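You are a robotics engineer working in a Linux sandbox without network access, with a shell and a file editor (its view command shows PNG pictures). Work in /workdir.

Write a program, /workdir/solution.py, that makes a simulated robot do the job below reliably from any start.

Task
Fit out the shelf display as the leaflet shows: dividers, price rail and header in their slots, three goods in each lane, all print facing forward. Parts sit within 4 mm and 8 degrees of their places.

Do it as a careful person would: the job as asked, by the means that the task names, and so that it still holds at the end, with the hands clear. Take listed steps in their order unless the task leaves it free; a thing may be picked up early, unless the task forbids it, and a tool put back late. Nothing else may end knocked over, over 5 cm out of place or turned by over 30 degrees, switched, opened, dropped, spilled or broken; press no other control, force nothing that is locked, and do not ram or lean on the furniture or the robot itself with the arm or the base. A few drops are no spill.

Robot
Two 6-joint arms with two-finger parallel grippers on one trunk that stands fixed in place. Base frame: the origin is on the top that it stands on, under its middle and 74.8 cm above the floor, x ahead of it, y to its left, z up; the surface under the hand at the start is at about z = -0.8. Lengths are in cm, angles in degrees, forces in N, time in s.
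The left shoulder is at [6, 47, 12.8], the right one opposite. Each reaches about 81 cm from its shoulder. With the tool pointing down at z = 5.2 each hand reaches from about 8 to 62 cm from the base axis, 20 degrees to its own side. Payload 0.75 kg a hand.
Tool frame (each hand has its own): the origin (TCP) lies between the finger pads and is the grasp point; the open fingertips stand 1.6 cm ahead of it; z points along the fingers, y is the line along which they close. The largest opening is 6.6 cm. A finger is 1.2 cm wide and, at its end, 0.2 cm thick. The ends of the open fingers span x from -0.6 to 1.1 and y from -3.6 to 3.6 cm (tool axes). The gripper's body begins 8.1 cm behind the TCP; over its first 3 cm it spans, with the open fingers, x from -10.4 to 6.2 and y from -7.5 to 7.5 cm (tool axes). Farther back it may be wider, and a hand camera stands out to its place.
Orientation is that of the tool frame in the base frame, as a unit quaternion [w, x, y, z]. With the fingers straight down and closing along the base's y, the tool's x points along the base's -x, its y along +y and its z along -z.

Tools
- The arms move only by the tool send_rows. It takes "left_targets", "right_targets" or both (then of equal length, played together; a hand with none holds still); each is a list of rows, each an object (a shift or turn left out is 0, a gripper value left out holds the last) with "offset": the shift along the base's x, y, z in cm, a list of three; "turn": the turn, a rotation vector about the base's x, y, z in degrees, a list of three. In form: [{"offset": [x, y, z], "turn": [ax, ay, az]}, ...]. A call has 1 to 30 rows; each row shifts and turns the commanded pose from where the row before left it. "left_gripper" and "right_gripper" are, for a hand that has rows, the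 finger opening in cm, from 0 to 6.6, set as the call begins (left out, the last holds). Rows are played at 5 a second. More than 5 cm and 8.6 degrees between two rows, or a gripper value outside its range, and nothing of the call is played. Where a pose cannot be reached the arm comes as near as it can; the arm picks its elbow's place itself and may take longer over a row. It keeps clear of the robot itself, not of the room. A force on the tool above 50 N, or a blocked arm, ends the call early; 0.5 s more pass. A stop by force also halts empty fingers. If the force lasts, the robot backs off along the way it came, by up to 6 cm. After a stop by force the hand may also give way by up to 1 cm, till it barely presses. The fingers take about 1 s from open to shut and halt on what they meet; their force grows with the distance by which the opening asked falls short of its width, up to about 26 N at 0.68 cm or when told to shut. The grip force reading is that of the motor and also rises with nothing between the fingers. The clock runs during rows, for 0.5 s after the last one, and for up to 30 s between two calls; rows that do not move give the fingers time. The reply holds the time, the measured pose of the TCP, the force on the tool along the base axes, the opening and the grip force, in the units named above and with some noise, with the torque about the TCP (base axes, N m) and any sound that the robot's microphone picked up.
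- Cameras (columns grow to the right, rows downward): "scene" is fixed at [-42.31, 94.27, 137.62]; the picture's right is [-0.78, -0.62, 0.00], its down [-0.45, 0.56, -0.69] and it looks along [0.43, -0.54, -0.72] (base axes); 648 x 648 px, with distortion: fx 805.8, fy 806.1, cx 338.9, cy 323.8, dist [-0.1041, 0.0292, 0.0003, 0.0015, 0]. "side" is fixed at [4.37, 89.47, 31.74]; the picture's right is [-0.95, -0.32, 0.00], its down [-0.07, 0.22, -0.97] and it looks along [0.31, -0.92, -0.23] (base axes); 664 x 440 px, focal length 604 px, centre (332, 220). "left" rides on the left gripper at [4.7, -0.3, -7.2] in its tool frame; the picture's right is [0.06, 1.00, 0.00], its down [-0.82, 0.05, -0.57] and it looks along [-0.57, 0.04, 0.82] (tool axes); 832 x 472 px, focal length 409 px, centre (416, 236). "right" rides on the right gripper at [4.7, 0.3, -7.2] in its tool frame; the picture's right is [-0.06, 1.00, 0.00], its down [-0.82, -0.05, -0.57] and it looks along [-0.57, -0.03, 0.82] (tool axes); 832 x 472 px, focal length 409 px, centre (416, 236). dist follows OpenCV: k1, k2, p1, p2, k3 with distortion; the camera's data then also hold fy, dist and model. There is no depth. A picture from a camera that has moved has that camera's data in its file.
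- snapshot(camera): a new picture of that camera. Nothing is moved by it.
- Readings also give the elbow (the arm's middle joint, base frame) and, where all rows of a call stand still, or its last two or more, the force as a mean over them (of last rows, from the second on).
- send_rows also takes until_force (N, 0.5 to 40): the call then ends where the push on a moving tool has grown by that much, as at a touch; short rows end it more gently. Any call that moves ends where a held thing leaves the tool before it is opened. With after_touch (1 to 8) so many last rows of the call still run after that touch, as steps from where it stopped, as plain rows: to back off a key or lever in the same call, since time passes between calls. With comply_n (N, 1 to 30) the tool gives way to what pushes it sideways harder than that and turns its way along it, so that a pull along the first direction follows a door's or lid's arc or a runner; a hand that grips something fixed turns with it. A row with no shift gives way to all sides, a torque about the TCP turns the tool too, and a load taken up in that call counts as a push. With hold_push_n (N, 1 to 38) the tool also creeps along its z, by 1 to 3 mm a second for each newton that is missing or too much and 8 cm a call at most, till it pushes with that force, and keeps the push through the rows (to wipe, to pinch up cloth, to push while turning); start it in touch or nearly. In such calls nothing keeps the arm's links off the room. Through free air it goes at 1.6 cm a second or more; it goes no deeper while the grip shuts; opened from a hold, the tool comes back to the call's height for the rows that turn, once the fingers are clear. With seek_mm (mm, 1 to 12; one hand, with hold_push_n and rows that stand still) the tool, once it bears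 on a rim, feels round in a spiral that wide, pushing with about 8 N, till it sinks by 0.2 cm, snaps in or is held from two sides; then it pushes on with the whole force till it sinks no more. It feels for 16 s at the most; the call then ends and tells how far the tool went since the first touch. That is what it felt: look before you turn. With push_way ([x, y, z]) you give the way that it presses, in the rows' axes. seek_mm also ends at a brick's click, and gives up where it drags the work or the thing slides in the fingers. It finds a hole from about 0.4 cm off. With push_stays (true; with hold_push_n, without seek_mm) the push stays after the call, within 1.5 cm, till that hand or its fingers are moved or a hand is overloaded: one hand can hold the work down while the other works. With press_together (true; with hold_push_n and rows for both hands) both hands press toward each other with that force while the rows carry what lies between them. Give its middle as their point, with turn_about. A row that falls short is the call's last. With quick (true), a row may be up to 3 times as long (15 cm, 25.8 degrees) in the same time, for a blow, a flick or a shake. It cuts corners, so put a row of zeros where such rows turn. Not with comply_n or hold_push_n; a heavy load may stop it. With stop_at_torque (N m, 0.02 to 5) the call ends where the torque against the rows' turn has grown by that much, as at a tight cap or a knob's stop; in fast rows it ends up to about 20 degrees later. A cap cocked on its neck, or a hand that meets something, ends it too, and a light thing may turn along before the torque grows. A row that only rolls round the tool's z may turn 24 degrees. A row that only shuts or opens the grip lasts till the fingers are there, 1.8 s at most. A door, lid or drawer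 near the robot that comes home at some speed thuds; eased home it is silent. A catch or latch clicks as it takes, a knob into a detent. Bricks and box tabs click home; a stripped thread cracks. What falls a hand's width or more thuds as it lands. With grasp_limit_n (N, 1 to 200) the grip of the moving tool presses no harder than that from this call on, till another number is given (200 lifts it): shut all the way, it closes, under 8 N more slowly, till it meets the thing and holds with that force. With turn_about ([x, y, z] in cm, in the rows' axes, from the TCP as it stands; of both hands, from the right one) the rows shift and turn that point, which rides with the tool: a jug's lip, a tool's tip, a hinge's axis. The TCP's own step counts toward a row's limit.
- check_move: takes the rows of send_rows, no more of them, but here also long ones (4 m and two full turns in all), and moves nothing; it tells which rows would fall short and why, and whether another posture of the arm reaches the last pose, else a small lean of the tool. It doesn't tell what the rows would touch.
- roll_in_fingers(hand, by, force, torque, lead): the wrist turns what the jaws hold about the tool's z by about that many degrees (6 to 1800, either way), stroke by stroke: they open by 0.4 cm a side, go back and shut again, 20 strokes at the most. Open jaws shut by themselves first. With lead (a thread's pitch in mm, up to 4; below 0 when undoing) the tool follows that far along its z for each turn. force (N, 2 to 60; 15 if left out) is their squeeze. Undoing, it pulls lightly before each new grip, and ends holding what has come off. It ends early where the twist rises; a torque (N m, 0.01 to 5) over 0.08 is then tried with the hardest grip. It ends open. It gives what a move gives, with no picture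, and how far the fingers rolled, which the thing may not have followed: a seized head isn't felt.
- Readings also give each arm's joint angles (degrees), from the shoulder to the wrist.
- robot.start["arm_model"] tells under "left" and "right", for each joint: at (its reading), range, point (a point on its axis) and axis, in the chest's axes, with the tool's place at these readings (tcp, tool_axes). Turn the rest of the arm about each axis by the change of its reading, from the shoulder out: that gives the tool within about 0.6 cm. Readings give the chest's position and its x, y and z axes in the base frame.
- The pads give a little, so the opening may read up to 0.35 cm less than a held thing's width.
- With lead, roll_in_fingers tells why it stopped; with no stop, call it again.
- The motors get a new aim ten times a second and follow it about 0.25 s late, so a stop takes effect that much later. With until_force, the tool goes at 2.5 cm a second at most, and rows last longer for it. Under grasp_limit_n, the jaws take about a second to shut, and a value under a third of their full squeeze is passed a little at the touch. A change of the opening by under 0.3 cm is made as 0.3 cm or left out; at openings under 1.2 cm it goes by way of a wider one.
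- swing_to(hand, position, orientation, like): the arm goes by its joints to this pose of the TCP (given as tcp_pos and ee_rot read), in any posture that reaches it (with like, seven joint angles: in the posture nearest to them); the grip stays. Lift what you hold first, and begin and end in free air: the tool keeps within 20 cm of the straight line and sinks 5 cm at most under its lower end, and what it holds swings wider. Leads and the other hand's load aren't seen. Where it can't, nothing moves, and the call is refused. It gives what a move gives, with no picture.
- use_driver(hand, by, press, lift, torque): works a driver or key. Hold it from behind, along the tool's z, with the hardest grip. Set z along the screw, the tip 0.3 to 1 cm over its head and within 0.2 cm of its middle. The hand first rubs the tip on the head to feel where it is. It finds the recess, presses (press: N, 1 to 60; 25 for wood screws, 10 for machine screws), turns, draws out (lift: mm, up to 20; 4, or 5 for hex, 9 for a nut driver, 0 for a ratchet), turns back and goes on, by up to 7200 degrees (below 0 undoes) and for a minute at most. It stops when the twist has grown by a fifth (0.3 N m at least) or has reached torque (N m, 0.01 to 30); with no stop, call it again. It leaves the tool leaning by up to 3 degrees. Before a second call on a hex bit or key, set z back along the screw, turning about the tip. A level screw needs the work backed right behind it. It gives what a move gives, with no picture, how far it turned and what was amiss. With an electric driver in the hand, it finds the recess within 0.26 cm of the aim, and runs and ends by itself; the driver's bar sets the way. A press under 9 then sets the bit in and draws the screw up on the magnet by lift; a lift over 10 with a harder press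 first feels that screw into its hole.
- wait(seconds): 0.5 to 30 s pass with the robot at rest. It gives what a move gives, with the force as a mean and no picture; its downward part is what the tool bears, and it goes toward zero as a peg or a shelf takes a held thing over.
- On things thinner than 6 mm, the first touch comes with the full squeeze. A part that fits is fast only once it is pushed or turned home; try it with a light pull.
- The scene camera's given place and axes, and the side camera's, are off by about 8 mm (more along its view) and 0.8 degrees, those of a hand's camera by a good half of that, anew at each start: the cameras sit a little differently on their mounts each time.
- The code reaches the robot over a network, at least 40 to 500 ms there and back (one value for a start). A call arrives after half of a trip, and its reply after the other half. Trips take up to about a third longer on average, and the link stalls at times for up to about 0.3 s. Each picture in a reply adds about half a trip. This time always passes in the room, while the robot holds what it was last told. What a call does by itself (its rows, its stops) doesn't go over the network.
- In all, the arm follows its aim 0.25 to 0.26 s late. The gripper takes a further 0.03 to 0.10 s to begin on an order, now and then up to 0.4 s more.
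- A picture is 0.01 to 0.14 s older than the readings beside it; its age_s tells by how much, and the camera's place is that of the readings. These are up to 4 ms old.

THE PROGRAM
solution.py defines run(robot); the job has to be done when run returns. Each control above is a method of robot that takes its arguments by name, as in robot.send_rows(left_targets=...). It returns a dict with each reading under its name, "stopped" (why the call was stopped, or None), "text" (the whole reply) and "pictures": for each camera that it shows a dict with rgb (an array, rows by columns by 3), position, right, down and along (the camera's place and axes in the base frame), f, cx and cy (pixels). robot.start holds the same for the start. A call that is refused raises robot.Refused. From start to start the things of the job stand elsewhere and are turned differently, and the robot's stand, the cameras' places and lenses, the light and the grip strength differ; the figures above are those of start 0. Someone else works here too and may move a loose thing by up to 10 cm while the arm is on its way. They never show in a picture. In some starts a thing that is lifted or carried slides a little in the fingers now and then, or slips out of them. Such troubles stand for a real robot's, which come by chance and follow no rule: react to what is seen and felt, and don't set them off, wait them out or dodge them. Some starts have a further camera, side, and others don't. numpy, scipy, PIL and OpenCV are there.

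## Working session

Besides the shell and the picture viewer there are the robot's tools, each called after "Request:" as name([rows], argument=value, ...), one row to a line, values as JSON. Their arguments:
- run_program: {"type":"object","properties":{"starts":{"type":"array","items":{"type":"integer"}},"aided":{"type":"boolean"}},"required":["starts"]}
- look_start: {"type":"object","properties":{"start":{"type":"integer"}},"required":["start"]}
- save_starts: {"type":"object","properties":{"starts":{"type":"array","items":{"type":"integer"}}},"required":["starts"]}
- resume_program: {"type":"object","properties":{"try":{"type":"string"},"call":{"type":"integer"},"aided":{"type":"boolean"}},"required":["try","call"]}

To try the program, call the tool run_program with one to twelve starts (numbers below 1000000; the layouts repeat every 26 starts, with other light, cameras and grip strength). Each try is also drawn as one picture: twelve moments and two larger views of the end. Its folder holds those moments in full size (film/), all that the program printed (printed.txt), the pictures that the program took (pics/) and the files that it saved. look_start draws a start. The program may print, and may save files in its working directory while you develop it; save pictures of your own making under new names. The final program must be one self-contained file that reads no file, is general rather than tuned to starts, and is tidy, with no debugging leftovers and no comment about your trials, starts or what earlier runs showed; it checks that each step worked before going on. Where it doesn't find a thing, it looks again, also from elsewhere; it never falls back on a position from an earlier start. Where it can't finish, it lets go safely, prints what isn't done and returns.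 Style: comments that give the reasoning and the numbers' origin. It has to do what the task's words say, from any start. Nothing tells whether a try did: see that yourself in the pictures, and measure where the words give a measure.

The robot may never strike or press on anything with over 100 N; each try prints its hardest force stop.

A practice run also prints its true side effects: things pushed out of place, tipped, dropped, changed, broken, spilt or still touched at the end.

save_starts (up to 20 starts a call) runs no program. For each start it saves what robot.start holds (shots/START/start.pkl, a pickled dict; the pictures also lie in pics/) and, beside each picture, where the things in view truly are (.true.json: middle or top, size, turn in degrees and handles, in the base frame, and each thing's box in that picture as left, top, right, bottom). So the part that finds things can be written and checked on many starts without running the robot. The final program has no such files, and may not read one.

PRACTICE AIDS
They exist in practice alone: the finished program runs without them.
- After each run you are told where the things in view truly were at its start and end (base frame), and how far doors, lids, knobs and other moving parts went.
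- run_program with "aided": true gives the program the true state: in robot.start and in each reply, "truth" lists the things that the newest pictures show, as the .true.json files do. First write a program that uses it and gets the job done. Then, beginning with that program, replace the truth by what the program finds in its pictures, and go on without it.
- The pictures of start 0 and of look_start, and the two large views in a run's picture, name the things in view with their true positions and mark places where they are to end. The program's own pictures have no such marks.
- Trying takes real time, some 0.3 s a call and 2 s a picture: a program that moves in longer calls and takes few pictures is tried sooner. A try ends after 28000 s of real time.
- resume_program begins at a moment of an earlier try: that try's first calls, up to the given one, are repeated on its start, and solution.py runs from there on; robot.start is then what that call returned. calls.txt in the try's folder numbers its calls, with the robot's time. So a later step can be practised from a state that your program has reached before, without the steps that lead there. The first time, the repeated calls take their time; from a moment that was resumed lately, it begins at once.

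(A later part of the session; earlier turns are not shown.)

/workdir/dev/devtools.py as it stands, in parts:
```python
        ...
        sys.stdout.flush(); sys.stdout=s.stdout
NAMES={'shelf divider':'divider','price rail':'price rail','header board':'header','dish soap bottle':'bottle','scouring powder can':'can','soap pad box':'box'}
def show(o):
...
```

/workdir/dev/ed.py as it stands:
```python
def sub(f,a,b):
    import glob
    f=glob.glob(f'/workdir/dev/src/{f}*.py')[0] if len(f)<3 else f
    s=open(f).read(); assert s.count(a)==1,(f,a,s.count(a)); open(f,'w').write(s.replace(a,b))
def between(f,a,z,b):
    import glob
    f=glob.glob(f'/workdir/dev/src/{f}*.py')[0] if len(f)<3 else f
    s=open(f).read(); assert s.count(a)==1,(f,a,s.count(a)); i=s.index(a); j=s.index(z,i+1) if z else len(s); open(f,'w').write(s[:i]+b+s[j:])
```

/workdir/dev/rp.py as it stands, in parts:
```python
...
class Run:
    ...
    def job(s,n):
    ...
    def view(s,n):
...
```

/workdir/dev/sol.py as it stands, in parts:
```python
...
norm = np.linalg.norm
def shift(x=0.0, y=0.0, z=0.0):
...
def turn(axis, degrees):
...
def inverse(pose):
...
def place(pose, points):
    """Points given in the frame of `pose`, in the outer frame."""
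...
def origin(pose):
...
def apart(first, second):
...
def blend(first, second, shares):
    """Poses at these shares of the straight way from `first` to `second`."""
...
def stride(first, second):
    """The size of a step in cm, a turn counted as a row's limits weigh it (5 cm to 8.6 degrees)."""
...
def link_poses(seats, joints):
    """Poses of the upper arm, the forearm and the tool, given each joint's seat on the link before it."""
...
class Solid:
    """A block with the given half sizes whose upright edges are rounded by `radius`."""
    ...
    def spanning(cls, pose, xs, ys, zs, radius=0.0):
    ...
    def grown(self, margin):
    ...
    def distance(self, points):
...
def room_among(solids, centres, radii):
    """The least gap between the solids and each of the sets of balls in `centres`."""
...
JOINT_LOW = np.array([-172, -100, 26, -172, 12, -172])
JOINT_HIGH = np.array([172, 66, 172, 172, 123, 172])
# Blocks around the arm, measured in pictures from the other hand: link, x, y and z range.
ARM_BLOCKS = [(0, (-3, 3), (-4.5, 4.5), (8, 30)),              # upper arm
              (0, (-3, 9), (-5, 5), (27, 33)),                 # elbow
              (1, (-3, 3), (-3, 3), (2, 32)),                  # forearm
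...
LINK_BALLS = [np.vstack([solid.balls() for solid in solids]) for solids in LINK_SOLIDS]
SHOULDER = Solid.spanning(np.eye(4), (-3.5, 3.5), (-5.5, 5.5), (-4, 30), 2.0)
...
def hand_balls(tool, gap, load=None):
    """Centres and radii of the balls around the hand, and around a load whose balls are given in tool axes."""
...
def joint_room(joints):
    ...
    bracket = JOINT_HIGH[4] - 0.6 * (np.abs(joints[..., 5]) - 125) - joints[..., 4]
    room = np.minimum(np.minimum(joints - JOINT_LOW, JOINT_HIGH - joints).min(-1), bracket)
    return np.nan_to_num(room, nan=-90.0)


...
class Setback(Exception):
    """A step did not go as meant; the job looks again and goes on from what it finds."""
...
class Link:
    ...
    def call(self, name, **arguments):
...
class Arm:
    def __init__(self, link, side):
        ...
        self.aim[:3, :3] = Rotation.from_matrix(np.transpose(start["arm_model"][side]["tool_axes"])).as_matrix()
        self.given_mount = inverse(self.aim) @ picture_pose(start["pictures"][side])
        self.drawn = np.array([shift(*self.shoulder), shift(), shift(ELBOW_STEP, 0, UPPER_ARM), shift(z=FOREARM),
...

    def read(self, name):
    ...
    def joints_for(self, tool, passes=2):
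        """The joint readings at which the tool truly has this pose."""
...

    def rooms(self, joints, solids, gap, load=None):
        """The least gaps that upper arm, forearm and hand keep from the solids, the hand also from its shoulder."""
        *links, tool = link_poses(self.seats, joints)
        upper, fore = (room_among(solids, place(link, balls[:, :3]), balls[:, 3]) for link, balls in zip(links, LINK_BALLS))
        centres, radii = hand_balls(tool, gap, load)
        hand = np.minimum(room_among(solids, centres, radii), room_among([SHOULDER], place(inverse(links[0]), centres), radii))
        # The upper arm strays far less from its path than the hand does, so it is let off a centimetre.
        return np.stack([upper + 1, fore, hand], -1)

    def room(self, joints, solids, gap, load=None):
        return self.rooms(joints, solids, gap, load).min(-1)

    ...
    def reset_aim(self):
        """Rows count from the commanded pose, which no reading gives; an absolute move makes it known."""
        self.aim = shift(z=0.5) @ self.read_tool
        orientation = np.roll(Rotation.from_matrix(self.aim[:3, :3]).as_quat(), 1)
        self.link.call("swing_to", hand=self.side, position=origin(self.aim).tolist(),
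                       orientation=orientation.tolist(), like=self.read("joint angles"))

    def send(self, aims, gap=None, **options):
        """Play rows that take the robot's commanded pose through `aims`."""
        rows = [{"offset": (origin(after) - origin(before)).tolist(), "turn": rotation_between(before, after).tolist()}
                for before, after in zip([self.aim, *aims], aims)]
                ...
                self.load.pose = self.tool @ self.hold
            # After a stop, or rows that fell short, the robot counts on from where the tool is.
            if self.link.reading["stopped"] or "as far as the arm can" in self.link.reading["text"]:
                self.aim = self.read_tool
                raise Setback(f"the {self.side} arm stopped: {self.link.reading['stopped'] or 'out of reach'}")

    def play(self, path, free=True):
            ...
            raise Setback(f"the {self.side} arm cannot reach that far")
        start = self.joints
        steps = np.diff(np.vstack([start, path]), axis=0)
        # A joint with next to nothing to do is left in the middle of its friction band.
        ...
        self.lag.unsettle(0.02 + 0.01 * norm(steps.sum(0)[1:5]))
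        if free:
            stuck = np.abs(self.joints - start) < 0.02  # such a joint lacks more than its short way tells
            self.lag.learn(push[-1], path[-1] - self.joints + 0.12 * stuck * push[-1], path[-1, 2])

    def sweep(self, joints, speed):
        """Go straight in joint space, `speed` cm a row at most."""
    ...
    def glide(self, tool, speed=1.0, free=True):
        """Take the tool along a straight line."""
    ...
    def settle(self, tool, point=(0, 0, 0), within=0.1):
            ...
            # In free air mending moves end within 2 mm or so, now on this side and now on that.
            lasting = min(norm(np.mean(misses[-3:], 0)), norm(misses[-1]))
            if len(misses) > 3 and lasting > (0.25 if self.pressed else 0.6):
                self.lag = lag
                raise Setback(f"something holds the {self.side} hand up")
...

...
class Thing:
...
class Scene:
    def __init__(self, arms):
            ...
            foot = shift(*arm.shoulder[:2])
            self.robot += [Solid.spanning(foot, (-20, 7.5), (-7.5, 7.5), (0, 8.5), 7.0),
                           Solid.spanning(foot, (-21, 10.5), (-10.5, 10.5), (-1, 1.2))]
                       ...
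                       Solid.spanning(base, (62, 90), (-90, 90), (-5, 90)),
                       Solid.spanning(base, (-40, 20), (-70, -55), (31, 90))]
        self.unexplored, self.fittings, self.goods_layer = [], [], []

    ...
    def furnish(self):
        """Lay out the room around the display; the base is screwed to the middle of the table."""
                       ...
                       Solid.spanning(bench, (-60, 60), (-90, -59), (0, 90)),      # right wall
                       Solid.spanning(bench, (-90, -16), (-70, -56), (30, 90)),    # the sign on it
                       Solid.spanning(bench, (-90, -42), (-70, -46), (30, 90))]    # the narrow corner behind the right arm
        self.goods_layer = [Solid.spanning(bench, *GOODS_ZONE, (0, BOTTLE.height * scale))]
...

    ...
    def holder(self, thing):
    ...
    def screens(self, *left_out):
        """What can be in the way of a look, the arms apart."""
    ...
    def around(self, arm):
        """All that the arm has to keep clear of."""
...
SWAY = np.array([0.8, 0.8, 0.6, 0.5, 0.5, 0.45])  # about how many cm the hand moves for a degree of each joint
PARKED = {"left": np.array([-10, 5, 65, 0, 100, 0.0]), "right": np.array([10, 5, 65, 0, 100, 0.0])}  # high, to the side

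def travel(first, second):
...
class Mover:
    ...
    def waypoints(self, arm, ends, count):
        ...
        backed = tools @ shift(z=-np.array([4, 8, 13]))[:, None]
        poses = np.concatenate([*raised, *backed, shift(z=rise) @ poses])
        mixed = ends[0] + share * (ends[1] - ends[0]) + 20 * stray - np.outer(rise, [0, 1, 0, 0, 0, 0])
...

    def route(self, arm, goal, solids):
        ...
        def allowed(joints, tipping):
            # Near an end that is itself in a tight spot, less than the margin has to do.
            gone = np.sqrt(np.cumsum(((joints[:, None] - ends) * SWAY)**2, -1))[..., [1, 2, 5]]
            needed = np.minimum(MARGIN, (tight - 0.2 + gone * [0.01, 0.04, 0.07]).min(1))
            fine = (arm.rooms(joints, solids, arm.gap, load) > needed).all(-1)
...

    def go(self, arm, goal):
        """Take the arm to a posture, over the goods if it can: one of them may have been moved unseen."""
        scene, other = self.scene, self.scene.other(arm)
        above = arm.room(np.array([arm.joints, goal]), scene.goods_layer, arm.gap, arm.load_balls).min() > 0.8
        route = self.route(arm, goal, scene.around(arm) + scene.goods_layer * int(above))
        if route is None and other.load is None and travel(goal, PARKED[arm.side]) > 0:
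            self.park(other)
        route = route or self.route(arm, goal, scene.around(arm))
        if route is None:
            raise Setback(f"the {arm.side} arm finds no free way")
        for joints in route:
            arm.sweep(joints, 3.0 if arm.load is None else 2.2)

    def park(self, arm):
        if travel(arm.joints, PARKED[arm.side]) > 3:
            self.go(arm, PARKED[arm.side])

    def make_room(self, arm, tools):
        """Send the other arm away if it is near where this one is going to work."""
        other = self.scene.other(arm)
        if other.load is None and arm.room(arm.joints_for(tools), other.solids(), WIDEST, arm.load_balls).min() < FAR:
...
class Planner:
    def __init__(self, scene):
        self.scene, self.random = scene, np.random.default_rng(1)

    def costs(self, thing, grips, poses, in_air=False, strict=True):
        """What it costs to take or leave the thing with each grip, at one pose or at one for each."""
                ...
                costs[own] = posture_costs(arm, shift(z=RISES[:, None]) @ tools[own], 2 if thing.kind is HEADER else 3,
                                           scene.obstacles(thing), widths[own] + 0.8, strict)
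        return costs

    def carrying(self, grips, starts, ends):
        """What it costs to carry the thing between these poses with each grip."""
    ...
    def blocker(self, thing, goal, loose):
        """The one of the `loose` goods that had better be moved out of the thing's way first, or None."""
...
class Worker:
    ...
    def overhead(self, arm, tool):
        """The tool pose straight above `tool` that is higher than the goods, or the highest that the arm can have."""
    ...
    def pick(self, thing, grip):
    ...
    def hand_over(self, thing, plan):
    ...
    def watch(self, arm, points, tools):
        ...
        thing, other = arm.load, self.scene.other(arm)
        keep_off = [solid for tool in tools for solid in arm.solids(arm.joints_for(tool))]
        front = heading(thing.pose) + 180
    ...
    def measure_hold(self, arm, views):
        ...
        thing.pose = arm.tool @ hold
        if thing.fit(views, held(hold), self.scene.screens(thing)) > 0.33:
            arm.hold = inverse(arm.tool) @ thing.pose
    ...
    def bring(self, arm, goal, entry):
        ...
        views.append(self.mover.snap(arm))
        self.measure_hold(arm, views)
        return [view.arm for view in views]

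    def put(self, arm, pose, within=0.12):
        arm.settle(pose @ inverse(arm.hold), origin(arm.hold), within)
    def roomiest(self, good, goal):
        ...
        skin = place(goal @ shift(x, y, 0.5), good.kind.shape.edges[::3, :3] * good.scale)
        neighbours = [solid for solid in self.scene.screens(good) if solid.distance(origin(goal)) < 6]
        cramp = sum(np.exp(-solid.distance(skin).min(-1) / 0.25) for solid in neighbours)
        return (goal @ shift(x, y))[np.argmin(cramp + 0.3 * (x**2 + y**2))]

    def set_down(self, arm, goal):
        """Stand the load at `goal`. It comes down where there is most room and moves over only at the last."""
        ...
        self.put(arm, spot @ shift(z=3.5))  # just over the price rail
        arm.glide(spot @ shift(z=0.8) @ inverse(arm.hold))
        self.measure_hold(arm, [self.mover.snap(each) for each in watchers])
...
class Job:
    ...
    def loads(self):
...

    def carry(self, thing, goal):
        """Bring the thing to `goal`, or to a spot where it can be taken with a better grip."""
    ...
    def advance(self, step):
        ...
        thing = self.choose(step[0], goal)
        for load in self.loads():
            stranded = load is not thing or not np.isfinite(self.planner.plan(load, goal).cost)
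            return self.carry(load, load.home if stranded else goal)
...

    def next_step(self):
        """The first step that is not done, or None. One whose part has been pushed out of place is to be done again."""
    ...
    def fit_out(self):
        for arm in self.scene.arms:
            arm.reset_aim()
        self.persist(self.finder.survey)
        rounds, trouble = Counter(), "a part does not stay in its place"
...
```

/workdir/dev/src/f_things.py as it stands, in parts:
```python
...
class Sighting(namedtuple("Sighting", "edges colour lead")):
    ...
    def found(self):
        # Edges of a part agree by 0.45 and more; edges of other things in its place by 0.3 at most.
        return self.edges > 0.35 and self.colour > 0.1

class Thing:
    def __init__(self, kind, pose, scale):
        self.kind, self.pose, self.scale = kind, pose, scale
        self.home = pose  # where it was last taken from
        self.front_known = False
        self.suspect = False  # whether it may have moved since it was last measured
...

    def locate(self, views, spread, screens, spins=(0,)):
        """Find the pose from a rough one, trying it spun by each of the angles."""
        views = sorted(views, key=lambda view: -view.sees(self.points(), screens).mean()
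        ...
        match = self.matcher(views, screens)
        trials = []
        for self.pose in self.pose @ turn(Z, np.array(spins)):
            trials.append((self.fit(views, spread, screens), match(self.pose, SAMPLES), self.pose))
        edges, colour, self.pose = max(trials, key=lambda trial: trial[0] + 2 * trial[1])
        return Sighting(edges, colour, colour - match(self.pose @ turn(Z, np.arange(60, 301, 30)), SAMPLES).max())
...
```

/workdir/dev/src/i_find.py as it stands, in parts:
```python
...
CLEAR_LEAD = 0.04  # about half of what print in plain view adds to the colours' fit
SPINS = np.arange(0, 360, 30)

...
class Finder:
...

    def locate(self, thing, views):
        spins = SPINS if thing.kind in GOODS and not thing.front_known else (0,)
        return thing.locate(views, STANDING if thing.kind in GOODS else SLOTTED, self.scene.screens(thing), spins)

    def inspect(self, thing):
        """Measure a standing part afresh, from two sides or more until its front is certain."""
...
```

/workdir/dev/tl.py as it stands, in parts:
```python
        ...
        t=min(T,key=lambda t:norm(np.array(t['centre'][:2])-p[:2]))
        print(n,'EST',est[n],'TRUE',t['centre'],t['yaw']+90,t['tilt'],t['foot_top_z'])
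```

```bash
cd /workdir/dev; cat > /tmp/e3.py <<'EOF'
from ed import *
sub('c','''(0, (-3, 3), (-4.5, 4.5), (8, 30)),              # upper arm
              (0, (-3, 9), (-5, 5), (27, 33)),                 # elbow''','''(0, (-2, 2), (-2, 2), (8, 30)),                  # upper arm
              (0, (1.5, 8), (-5, 5), (28, 32)),                # elbow''')
sub('c','''    room = np.minimum(np.minimum(joints - JOINT_LOW, JOINT_HIGH - joints).min(-1), bracket)
''','''    # Right over the shoulder, the wrist's place no longer tells the robot which way the arm is to face.
    outward = np.sin(np.radians(joints[..., 1] + 11)) + np.sin(np.radians(joints[..., 1] + joints[..., 2]))
    room = np.min([np.minimum(joints - JOINT_LOW, JOINT_HIGH - joints).min(-1), bracket, 60 * (outward - 0.25)], 0)
''')
between('c','    def rooms(','    def room(','''    def rooms(self, joints, solids, gap, load=None):
        """The least gaps that upper arm, forearm and hand keep from the solids, and the hand from its own shoulder."""
        *links, tool = link_poses(self.seats, joints)
        upper, fore = (room_among(solids, place(link, balls[:, :3]), balls[:, 3]) for link, balls in zip(links, LINK_BALLS))
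        centres, radii = hand_balls(tool, gap, load)
        # The upper arm strays a third as far from its path as the hand does, so its room counts threefold.
        return np.stack([3 * upper, fore, room_among(solids, centres, radii),
                         room_among([SHOULDER], place(inverse(links[0]), centres), radii)], -1)

''')
sub('c','''                       orientation=orientation.tolist(), like=self.read("joint angles"))
''','''                       orientation=orientation.tolist(), like=self.read("joint angles"))
        self.aim_known = True
''')
sub('c','''        self.aim = shift(z=0.5) @ self.read_tool
        orientation = np.roll(Rotation.from_matrix(self.aim[:3, :3]).as_quat(), 1)
        self.link.call("swing_to", hand=self.side, position=origin(self.aim).tolist(),''','''        aim = shift(z=0.5) @ self.read_tool
        orientation = np.roll(Rotation.from_matrix(aim[:3, :3]).as_quat(), 1)
        self.link.call("swing_to", hand=self.side, position=origin(aim).tolist(),''')
sub('c','self.aim_known = True','self.aim, self.aim_known = aim, True')
sub('c','''        self.given_mount = inverse''','''        self.aim_known = False
        self.given_mount = inverse''')
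sub('c','''        rows = [{"offset"''','''        # Out of a press, the commanded pose may have more than a row's length to come back.
        aims = [*blend(self.aim, aims[0], np.linspace(0, 1, int(stride(self.aim, aims[0]) / 4.5) + 2)[1:]), *aims[1:]]
        rows = [{"offset"''')
sub('c','''the robot counts on from where the tool is.''','''the robot counts on from about where the tool is.''')
sub('c','''                self.aim = self.read_tool
''','''                self.aim, self.aim_known = self.read_tool, False
''')
sub('c','        if free:\n','        if free and not self.pressed:\n')
sub('c','''        start = self.joints
        tools = self.tool_at''','''        if not self.aim_known:
            with suppress(Setback):
                self.reset_aim()
        start = self.joints
        tools = self.tool_at''')
between('c','            lasting = min(','                self.lag = lag','''            lasting = min(norm(np.mean(misses[-3:], 0)), norm(misses[-1])) if len(misses) > 3 else 0
            if lasting > 0.6 or self.pressed and (lasting > 0.25 or len(misses) > 1 and norm(misses[-1]) > 0.6):
''')
sub('l','''        for arm in self.scene.arms:
            arm.reset_aim()
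''','')
sub('g','''Solid.spanning(bench, (-90, -16), (-70, -56), (30, 90)),    # the sign on it
                       Solid.spanning(bench, (-90, -42), (-70, -46), (30, 90))]    # the narrow corner behind the right arm''','''Solid.spanning(bench, (-90, -18), (-70, -53), (31, 90))]    # the sign on it''')
sub('g','Solid.spanning(base, (-40, 20), (-70, -55), (31, 90))]','Solid.spanning(base, (-40, 20), (-70, -52), (31, 90))]')
sub('g','(-20, 7.5), (-7.5, 7.5), (0, 8.5), 7.0)','(-20, 9.5), (-9.5, 9.5), (0, 10), 9.0)')
# routes
sub('h','''        poses = np.concatenate([*raised, *backed, shift(z=rise) @ poses])''','''        nearby = shift(*self.random.normal(0, 6, (3, count // 3, 2))) @ tools
        poses = np.concatenate([*raised, *backed, *nearby, shift(z=rise) @ poses])''')
sub('h','[..., [1, 2, 5]]','[..., [1, 2, 5, 5]]')
sub('h','gone * [0.01, 0.04, 0.07]','gone * [0.02, 0.04, 0.07, 0.07]')
between('h','    def go(self','    def park','''    def go(self, arm, goal):
        """Take the arm to a posture, over the goods if it can: one of them may have been moved unseen."""
        scene, other = self.scene, self.scene.other(arm)

        def hindrances():
            # The robot stops an arm short of itself by its own reckoning; after a stop, give it a wider berth.
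            berth = 0 if arm.aim_known else self.random.uniform(0, 3)
            return scene.around(arm) + [solid.grown(berth) for solid in scene.robot + other.solids() if berth]

        above = arm.room(np.array([arm.joints, goal]), scene.goods_layer, arm.gap, arm.load_balls).min() > 0.8
        route = self.route(arm, goal, hindrances() + scene.goods_layer * int(above))
        if route is None and other.load is None and travel(goal, PARKED[arm.side]) > 0:
            self.park(other)
        route = route or self.route(arm, goal, scene.around(arm))
        if route is None:
            raise Setback(f"the {arm.side} arm finds no free way")
        for joints in route:
            arm.sweep(joints, 3.0 if arm.load is None else 2.2)

''')
sub('h','np.array([10, 5, 65, 0, 100, 0.0])','np.array([15, 7, 65, 0, 100, 0.0])')
# things
s=open('src/f_things.py').read().replace('front_known = False','sure = False  # whether it has been seen so well that its front and its ends are certain'); open('src/f_things.py','w').write(s)
s=open('src/i_find.py').read().replace('front_known','sure'); open('src/i_find.py','w').write(s)
sub('f','''        return self.edges > 0.35 and self.colour > 0.1''','''        # Glare and shade take much of the colour, so it needs only to make up what the edges lack.
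        return self.edges > 0.33 and self.edges + self.colour > 0.46''')
sub('f','''screens, spins=(0,)):
        """Find the pose from a rough one, trying it spun by each of the angles."""''','''screens, starts=shift([0])):
        """Find the pose from a rough one, setting out from each of the `starts`, which are relative to it."""''')
sub('f','''        trials = []
        for self.pose in self.pose @ turn(Z, np.array(spins)):''','''        rough, trials = self.pose, []
        for self.pose in rough @ starts:''')
sub('f','trial[0] + 2 * trial[1])','trial[0] + 2 * trial[1] - 0.04 * apart(trial[2], rough))')
sub('i','SPINS = np.arange(0, 360, 30)','''# A good may face any way. A panel's long edges fit anywhere along it, and print can pass for its ends.
SPINS, SLIDES = turn(Z, np.arange(0, 360, 30)), shift(y=np.linspace(-3, 3, 7))''')
between('i','    def locate(self','    def inspect','''    def locate(self, thing, views):
        spread, starts = (STANDING, SPINS) if thing.kind in GOODS else (SLOTTED, SLIDES)
        return thing.locate(views, spread, self.scene.screens(thing), shift([0]) if thing.sure else starts)

''')
# work
sub('k','''        if thing.fit(views, held(hold), self.scene.screens(thing)) > 0.33:''','''        slides = np.array([0, -1.3, 1.3])
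        starts = shift(y=slides) if thing.kind in PANELS else shift(z=slides)
        if thing.locate(views, held(hold), self.scene.screens(thing), starts).edges > 0.33:''')
sub('k','''        self.measure_hold(arm, views)
        return [view.arm for view in views]''','''        self.measure_hold(arm, views)
        if stride(tool, goal @ inverse(arm.hold)) > 3:  # the hand may no longer fit where it was to go
            raise Setback(f"the {thing.kind.name} has swivelled in the fingers")
        return [view.arm for view in views]''')
sub('k','keep_off = [solid for tool in tools','keep_off = [solid.grown(1) for tool in tools')
between('k','        neighbours = [solid','        return (goal','''        # Brushing past another good does no harm, while landing on the rim of a panel stops it.
        cramp = sum(np.exp(-solid.distance(skin).min(-1) / 0.25) * (4 if solid.half.min() < 1 else 1)
                    for solid in self.scene.screens(good) if solid.distance(origin(goal)) < 6)
''')
sub('k','arm.glide(spot @ shift(z=0.8) @ inverse(arm.hold))','self.put(arm, spot @ shift(z=0.8), 0.5)')
# planner
sub('j','''np.random.default_rng(1)
''','''np.random.default_rng(1)
        self.failures = []  # arms and tool poses that have led to a setback
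''')
sub('j','''widths[own] + 0.8, strict)
        return costs''','''widths[own] + 0.8, strict)
        for arm, tool in self.failures:
            costs += 1.5 * (arms == arm) * np.exp(-(stride(tools, tool) / 12)**2)
        return costs''')
between('l','    def carry(self','    def next_step','''    def convey(self, thing, goal):
        """Take the thing one stage on its way to `goal`: pick it up, hand it over, or put it down."""
        plan, arm = self.planner.plan(thing, goal), self.scene.holder(thing)
        if not np.isfinite(plan.cost):
            raise Setback(f"there is no way to get a {thing.kind.name} to its place")
        end = thing.pose if arm is None else goal if plan.second is None else plan.station
        try:
            if arm is None:
                self.worker.pick(thing, plan.first)
            elif thing.kind in GOODS:
                self.worker.set_down(arm, end)
            elif plan.second is None:
                self.worker.insert(arm, end)
            else:
                self.worker.hand_over(thing, plan)
        except Setback:
            self.planner.failures.append((plan.first.arm, end @ plan.first.grasp))
            raise

    def advance(self, step):
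        """Check whether the step is done, and if not, bring its part a stage nearer to its place."""
        goal = self.goal(step)
        thing = self.choose(step[0], goal)
        for load in self.loads():
            stranded = load is not thing or not np.isfinite(self.planner.plan(load, goal).cost)
            return self.convey(load, load.home if stranded else goal)
        self.finder.inspect(thing)
        if self.in_place(thing, step):
            self.done[step] = thing
            return
        self.misses[step] += apart(thing.pose, goal) < 1
        self.finder.catch_up()
        if good := self.planner.blocker(thing, goal, [good for good in self.spares(*GOODS) if good is not thing]):
            self.finder.inspect(good)
            siding = self.planner.siding(good, [thing.pose, goal])
            self.convey(good, siding)
            good.home = siding
        else:
            self.convey(thing, goal)

''')
sub('l','''        for load in self.loads():
            self.carry(load, load.home)''','''        for _ in range(3):  # a panel may have to change hands on the way
            for load in self.loads():
                self.convey(load, load.home)''')
sub('f','# where it was last taken from','# where it goes if it has to be put away')
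EOF
PYTHONPATH=. python3 /tmp/e3.py; python3 build.py m_all.py; cat > t24.py <<'EOF'
from rp import *
import time
R=Run('023_start1'); j=R.job(785); S=j.scene; A=S.arms[1]; S2=Scene(S.arms); S.robot=S2.robot; f=S.fittings; S.furnish(); S.fittings=f; S.unexplored=[]
goal=j.goal(STEPS[9]); top=j.worker.overhead(A,goal@shift(-2)@inverse(A.hold)); q=A.joints_for(top)
print(A.rooms(np.array([A.joints,q]),S.around(A),A.gap,A.load_balls))
for k in range(5):
    t=time.time(); r=j.mover.route(A,q,S.around(A)); print(r and len(r),time.time()-t)
EOF
python3 t24.py; ls /workdir/shots | head -30 | tr '\n' ' '; head -c 1500 t14.py; grep -l "Planner" *.py
```

```text
2032 lines
[[ 9.   -0.74 -0.82  3.  ]
 [ 9.    3.    3.    3.  ]]
2 0.05061054229736328
2 0.04168391227722168
2 0.054570674896240234
2 0.06561684608459473
2 0.09277582168579102
0 1 10 11 13 14 15 16 17 18 19 2 20 21 22 23 24 25 3 4 5 6 7 8 9 import sys; sys.path.insert(0,'/workdir/dev')
from sol import *; from devtools import *
import glob
j=restore(sorted(glob.glob('/workdir/runs/018_start17/ck*.pkl'))[-1]); s=j.scene; L,R=s.arms
print(L.joints,R.joints,show(L.tool),show(R.tool))
for k in range(6):
    p=j.planner.plan(L.load,j.goal(STEPS[0])); g=L.joints_for(p.station@inverse(L.hold))
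    t=time.time(); r=j.mover.route(L,g,s.around(L)); print(show(p.station),g,None if r is None else len(r),time.time()-t,L.rooms(np.array([L.joints,g]),s.around(L),L.gap,L.load.balls(L.hold)).ravel())
devtools.py
m_a.py
sol.py
sol022.py
t13.py
```

```bash
cd /workdir/dev; cat t13.py | cut -c1-240
```

```text
from off import *
import sys
def offline(n):
    D,s,views,things,G=aligned(n)
    arms=[next(v.arm for v in views if v.arm.side==k) for k in('left','right')]
    scene=Scene(arms); scene.display,scene.scale=D,s; scene.furnish(); scene.things=things
    for thing in things:
        if thing.kind in PANELS:
            length = thing.kind.blocks[0, 3] * thing.scale - 0.6
            scene.fittings.append(Solid.spanning(thing.pose, (-2.2, 2.2), (-length, length), (-4, -0.15)))
    scene.fittings.append(sight_leaflet(views,scene.bench,scene.screens())); scene.unexplored=[]
    return scene
def steps(scene):
    D,s=scene.display,scene.scale
    S=[(DIVIDER,shift(0,y*s)@turn(Z,90)) for y in DIVIDER_LINES]+[(RAIL,shift(RAIL_LINE*s))]
    S+=[(k,shift(x*s,y*s)) for x in(5.13,0,-5.13) for k,y in((BOX,-6.6),(BOTTLE,6.6),(CAN,0))]+[(HEADER,shift(HEADER_LINE*s,0,2*s))]
    return [(k,D@P) for k,P in S]
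def g(x,P):
    if x is None: return ''
    T=P@x.grasp; return '%s y%.1f z%.1f t%.0f'%(x.arm.side[0],*place(x.grasp,[PAD])[0,1:],(180-lean(T))*np.sign(T[2,0]))
if __name__=='__main__':
  for n in map(int,sys.argv[1:]):
    scene=offline(n); pl=Planner(scene); print(n,show(scene.display),scene.scale)
    for k,goal in steps(scene):
        t0=time.process_time(); t=min((t for t in scene.things if t.kind is k and not hasattr(t,'done')),key=lambda t:norm(origin(t.pose)-origin(goal)))
        p=pl.plan(t,goal); print('  ',k.name,'%.1f'%p.cost,g(p.first,t.pose),show(inverse(scene.bench)@p.station) if p.second else '',g(p.second,goal),'%.1fs'%(time.process_time()-t0))
        t.pose=goal; t.done=1
```

```bash
cd /workdir/dev; cat > lay.py <<'EOF'
"""offline scene from the truth of a saved start"""
import sys,pickle,json,glob,types; sys.path.insert(0,'/workdir/dev')
from sol import *; from devtools import *
def layout(n):
    st=pickle.load(open(f'/workdir/shots/{n}/start.pkl','rb')); T={}
    for f in glob.glob(f'/workdir/shots/{n}/pics/*.true.json'):
        d=json.load(open(f)); d=d if isinstance(d,list) else [v for v in d.values() if isinstance(v,list)][0]
        for t in d: T[t['name'],tuple(t['centre'])]=t
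    T=list(T.values()); job=Job(types.SimpleNamespace(start=st)); S=job.scene
    b=[t for t in T if 'base' in t['name'] or 'display' in t['name']][0]; hd=[t for t in T if t['name']=='header board'][0]
    S.scale=hd['size'][0]/20.4; S.display=shift(*b['centre'][:2],b['foot_top_z'][0]+1.6*S.scale)@turn(Z,hd['yaw']+90); S.furnish(); S.unexplored=[]
    K={k.name:k for k in PANELS+GOODS}
    for t in T:
        if t['name'] in NAMES:
            k=K[NAMES[t['name']]]; u=Thing(k,shift(*t['centre'][:2],t['foot_top_z'][0]-k.bottom*S.scale)@turn(Z,t['yaw']+90),S.scale); S.things.append(u)
            if k in PANELS: L=k.blocks[0,3]*S.scale-.6; S.fittings.append(Solid.spanning(u.pose,(-2.2,2.2),(-L,L),(-4,-.15)))
        if t['name']=='leaflet':
            w,d,h=t['size']; S.fittings.append(Solid.spanning(shift(*t['centre'][:2],t['foot_top_z'][0])@turn(Z,t['yaw']+90)@shift(-d/2)@turn(Y,28),(-.2,16),(-w/2,w/2),(0,.72*w)))
    return job
if __name__=='__main__':
  for n in map(int,sys.argv[1:]):
    j=layout(n); S=j.scene; out=[]
    for step in STEPS:
        goal=j.goal(step)
        if not j.spares(step[0]): out.append('-'); continue
        t=j.choose(step[0],goal); s=''
        for k in range(3):
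            b=j.planner.blocker(t,goal,[g for g in j.spares(*GOODS) if g is not t])
            if not b: break
            sp=j.planner.siding(b,[t.pose,goal]); s+='B%.0f:'%j.planner.plan(b,sp).cost; b.pose=sp
        p=j.planner.plan(t,goal); out.append(s+'%.0f'%p.cost+'r'*(p.second is not None)); t.pose=goal; j.done[step]=t
    print(n,'shy %.1f'%place(inverse(S.bench),[S.arms[1].shoulder])[0,1],' '.join(out),flush=True)
EOF
(python3 lay.py 0 1 2 3 4 5 6 7 8 9 10 11 > /tmp/a.txt 2>&1 &  python3 lay.py 13 14 15 16 17 18 19 20 21 22 23 24 25 > /tmp/b.txt 2>&1; wait); cat /tmp/a.txt /tmp/b.txt | tail -30
```

```text
Traceback (most recent call last):
  File "/workdir/dev/lay.py", line 22, in <module>
    j=layout(n); S=j.scene; out=[]
  File "/workdir/dev/lay.py", line 10, in layout
    b=[t for t in T if 'base' in t['name'] or 'display' in t['name']][0]; hd=[t for t in T if t['name']=='header board'][0]
      ~~~~~~~~~~~~~~~~~~~~~~~~~~~~~~~~~~~~~~~~~~~~~~~~~~~~~~~~~~~~~~~^^^
IndexError: list index out of range
Traceback (most recent call last):
  File "/workdir/dev/lay.py", line 22, in <module>
    j=layout(n); S=j.scene; out=[]
  File "/workdir/dev/lay.py", line 10, in layout
    b=[t for t in T if 'base' in t['name'] or 'display' in t['name']][0]; hd=[t for t in T if t['name']=='header board'][0]
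      ~~~~~~~~~~~~~~~~~~~~~~~~~~~~~~~~~~~~~~~~~~~~~~~~~~~~~~~~~~~~~~~^^^
IndexError: list index out of range
```

```bash
cd /workdir/dev; python3 - <<'EOF'
import json,glob
d=json.load(open(glob.glob('/workdir/shots/3/pics/*scene*.true.json')[0]))
print(type(d), d.keys() if isinstance(d,dict) else '')
L=d if isinstance(d,list) else [v for v in d.values() if isinstance(v,list)][0]
print([t['name'] for t in L]); print([t for t in L if 'header' in t['name']])
EOF
```

```text
<class 'dict'> dict_keys(['time_s', 'things'])
['shelf divider', 'shelf divider', 'shelf divider', 'shelf divider', 'price rail', 'header board', 'dish soap bottle', 'dish soap bottle', 'dish soap bottle', 'scouring powder can', 'scouring powder can', 'scouring powder can', 'soap pad box', 'soap pad box', 'soap pad box', 'leaflet']
[{'name': 'header board', 'centre': [43.8, 32.9, 10.8], 'size': [21.2, 0.3, 20.7], 'yaw': -85.0, 'tilt': 0, 'foot_top_z': [0.4, 21.2], 'box': [91, 295, 194, 421]}]
```

```bash
cd /workdir/dev; python3 - <<'EOF'
import sys; sys.path.insert(0,'.')
from ed import *
sub('lay.py',"'base' in t['name'] or 'display' in t['name']","'box' in t['name']")
sub('lay.py',"shift(*b['centre'][:2],b['foot_top_z'][0]+1.6*S.scale)@turn(Z,hd['yaw']+90)","shift(*hd['centre'][:2],b['foot_top_z'][0]+1.6*S.scale)@turn(Z,hd['yaw']+90)@shift(-12,-29)")
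EOF
export OPENBLAS_NUM_THREADS=1; (python3 lay.py 0 1 2 3 4 5 6 7 8 9 10 11 > /tmp/a.txt 2>&1 &  python3 lay.py 13 14 15 16 17 18 19 20 21 22 23 24 25 > /tmp/b.txt 2>&1; wait); cat /tmp/a.txt /tmp/b.txt | tail -30
```

```text
0 shy -46.8 B1:7r 3 1 1 9r 1 4 1 2 3 2 1 4 2 5
1 shy -43.3 8r 6 2 1 9r 1 3 1 1 6r 2 5r 4 4 5
2 shy -40.4 7r 9r 5 2 9r 1 2 1 1 3 2 2 3 2 9
3 shy -47.3 10r 2 1 1 10r 1 6r 3 2 5 3 1 6r 3 4
4 shy -46.0 9r 7 2 1 13r 1 6r 2 3 4 4 4 5r 3 7
5 shy -44.1 8r 5 1 1 9r 1 4 2 1 7r 2 1 5 2 5
6 shy -40.9 7r 8r 3 1 9r 1 2 1 2 2 2 2 1 2 10r
7 shy -40.0 8r 4 1 1 12r 1 2 2 1 2 3 3 3 4 3
8 shy -41.9 12r 5 1 1 9r 2 5r 2 1 4 3 2 6r 3 4
9 shy -45.4 8r 5 1 1 9r 1 3 3 1 3 3 1 3 6 5
10 shy -41.9 9r 6 1 1 9r 1 3 3 1 2 3 2 3 3 4
11 shy -43.6 9r 3 1 1 9r 1 5 3 1 5r 3 5 6r 3 3
13 shy -44.8 7r 4 1 1 10r 1 2 1 1 3 3 2 3 3 5
14 shy -40.0 7r 8r 5 1 13r 1 2 1 1 2 2 1 2 3 9
15 shy -44.4 9r 3 1 1 9r 2 1 2 1 5r 2 1 7r 2 4
16 shy -44.3 B1:10r 2 1 1 9r 2 1 3 2 5r 3 2 5r 5 4
17 shy -40.1 8r 8r 5 3 11r 1 1 1 1 1 3 2 2 4 9r
18 shy -44.7 13r 3 1 1 12r 2 1 3 1 4 3 1 5r 2 4
19 shy -44.2 9r 5 1 1 9r 1 1 2 1 6r 3 2 3 3 5
20 shy -43.1 10r 8r 2 1 10r 1 1 1 1 2 3 1 6r 3 5
21 shy -44.0 7r 8 3 2 9r 1 2 1 1 3 2 5 2 2 10
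22 shy -38.9 7r 7r 6 3 9r 1 1 1 1 2 2 5r 2 3 8r
23 shy -47.6 13r 3 1 1 11r 2 1 3 2 6r 4 3 7r 4 5
24 shy -44.6 13r 3 1 1 11r 2 5r 2 2 4 4 6r 6r 4 4
25 shy -39.6 8r 11r 5 1 11r 1 2 1 1 2 3 2 2 3 7
```

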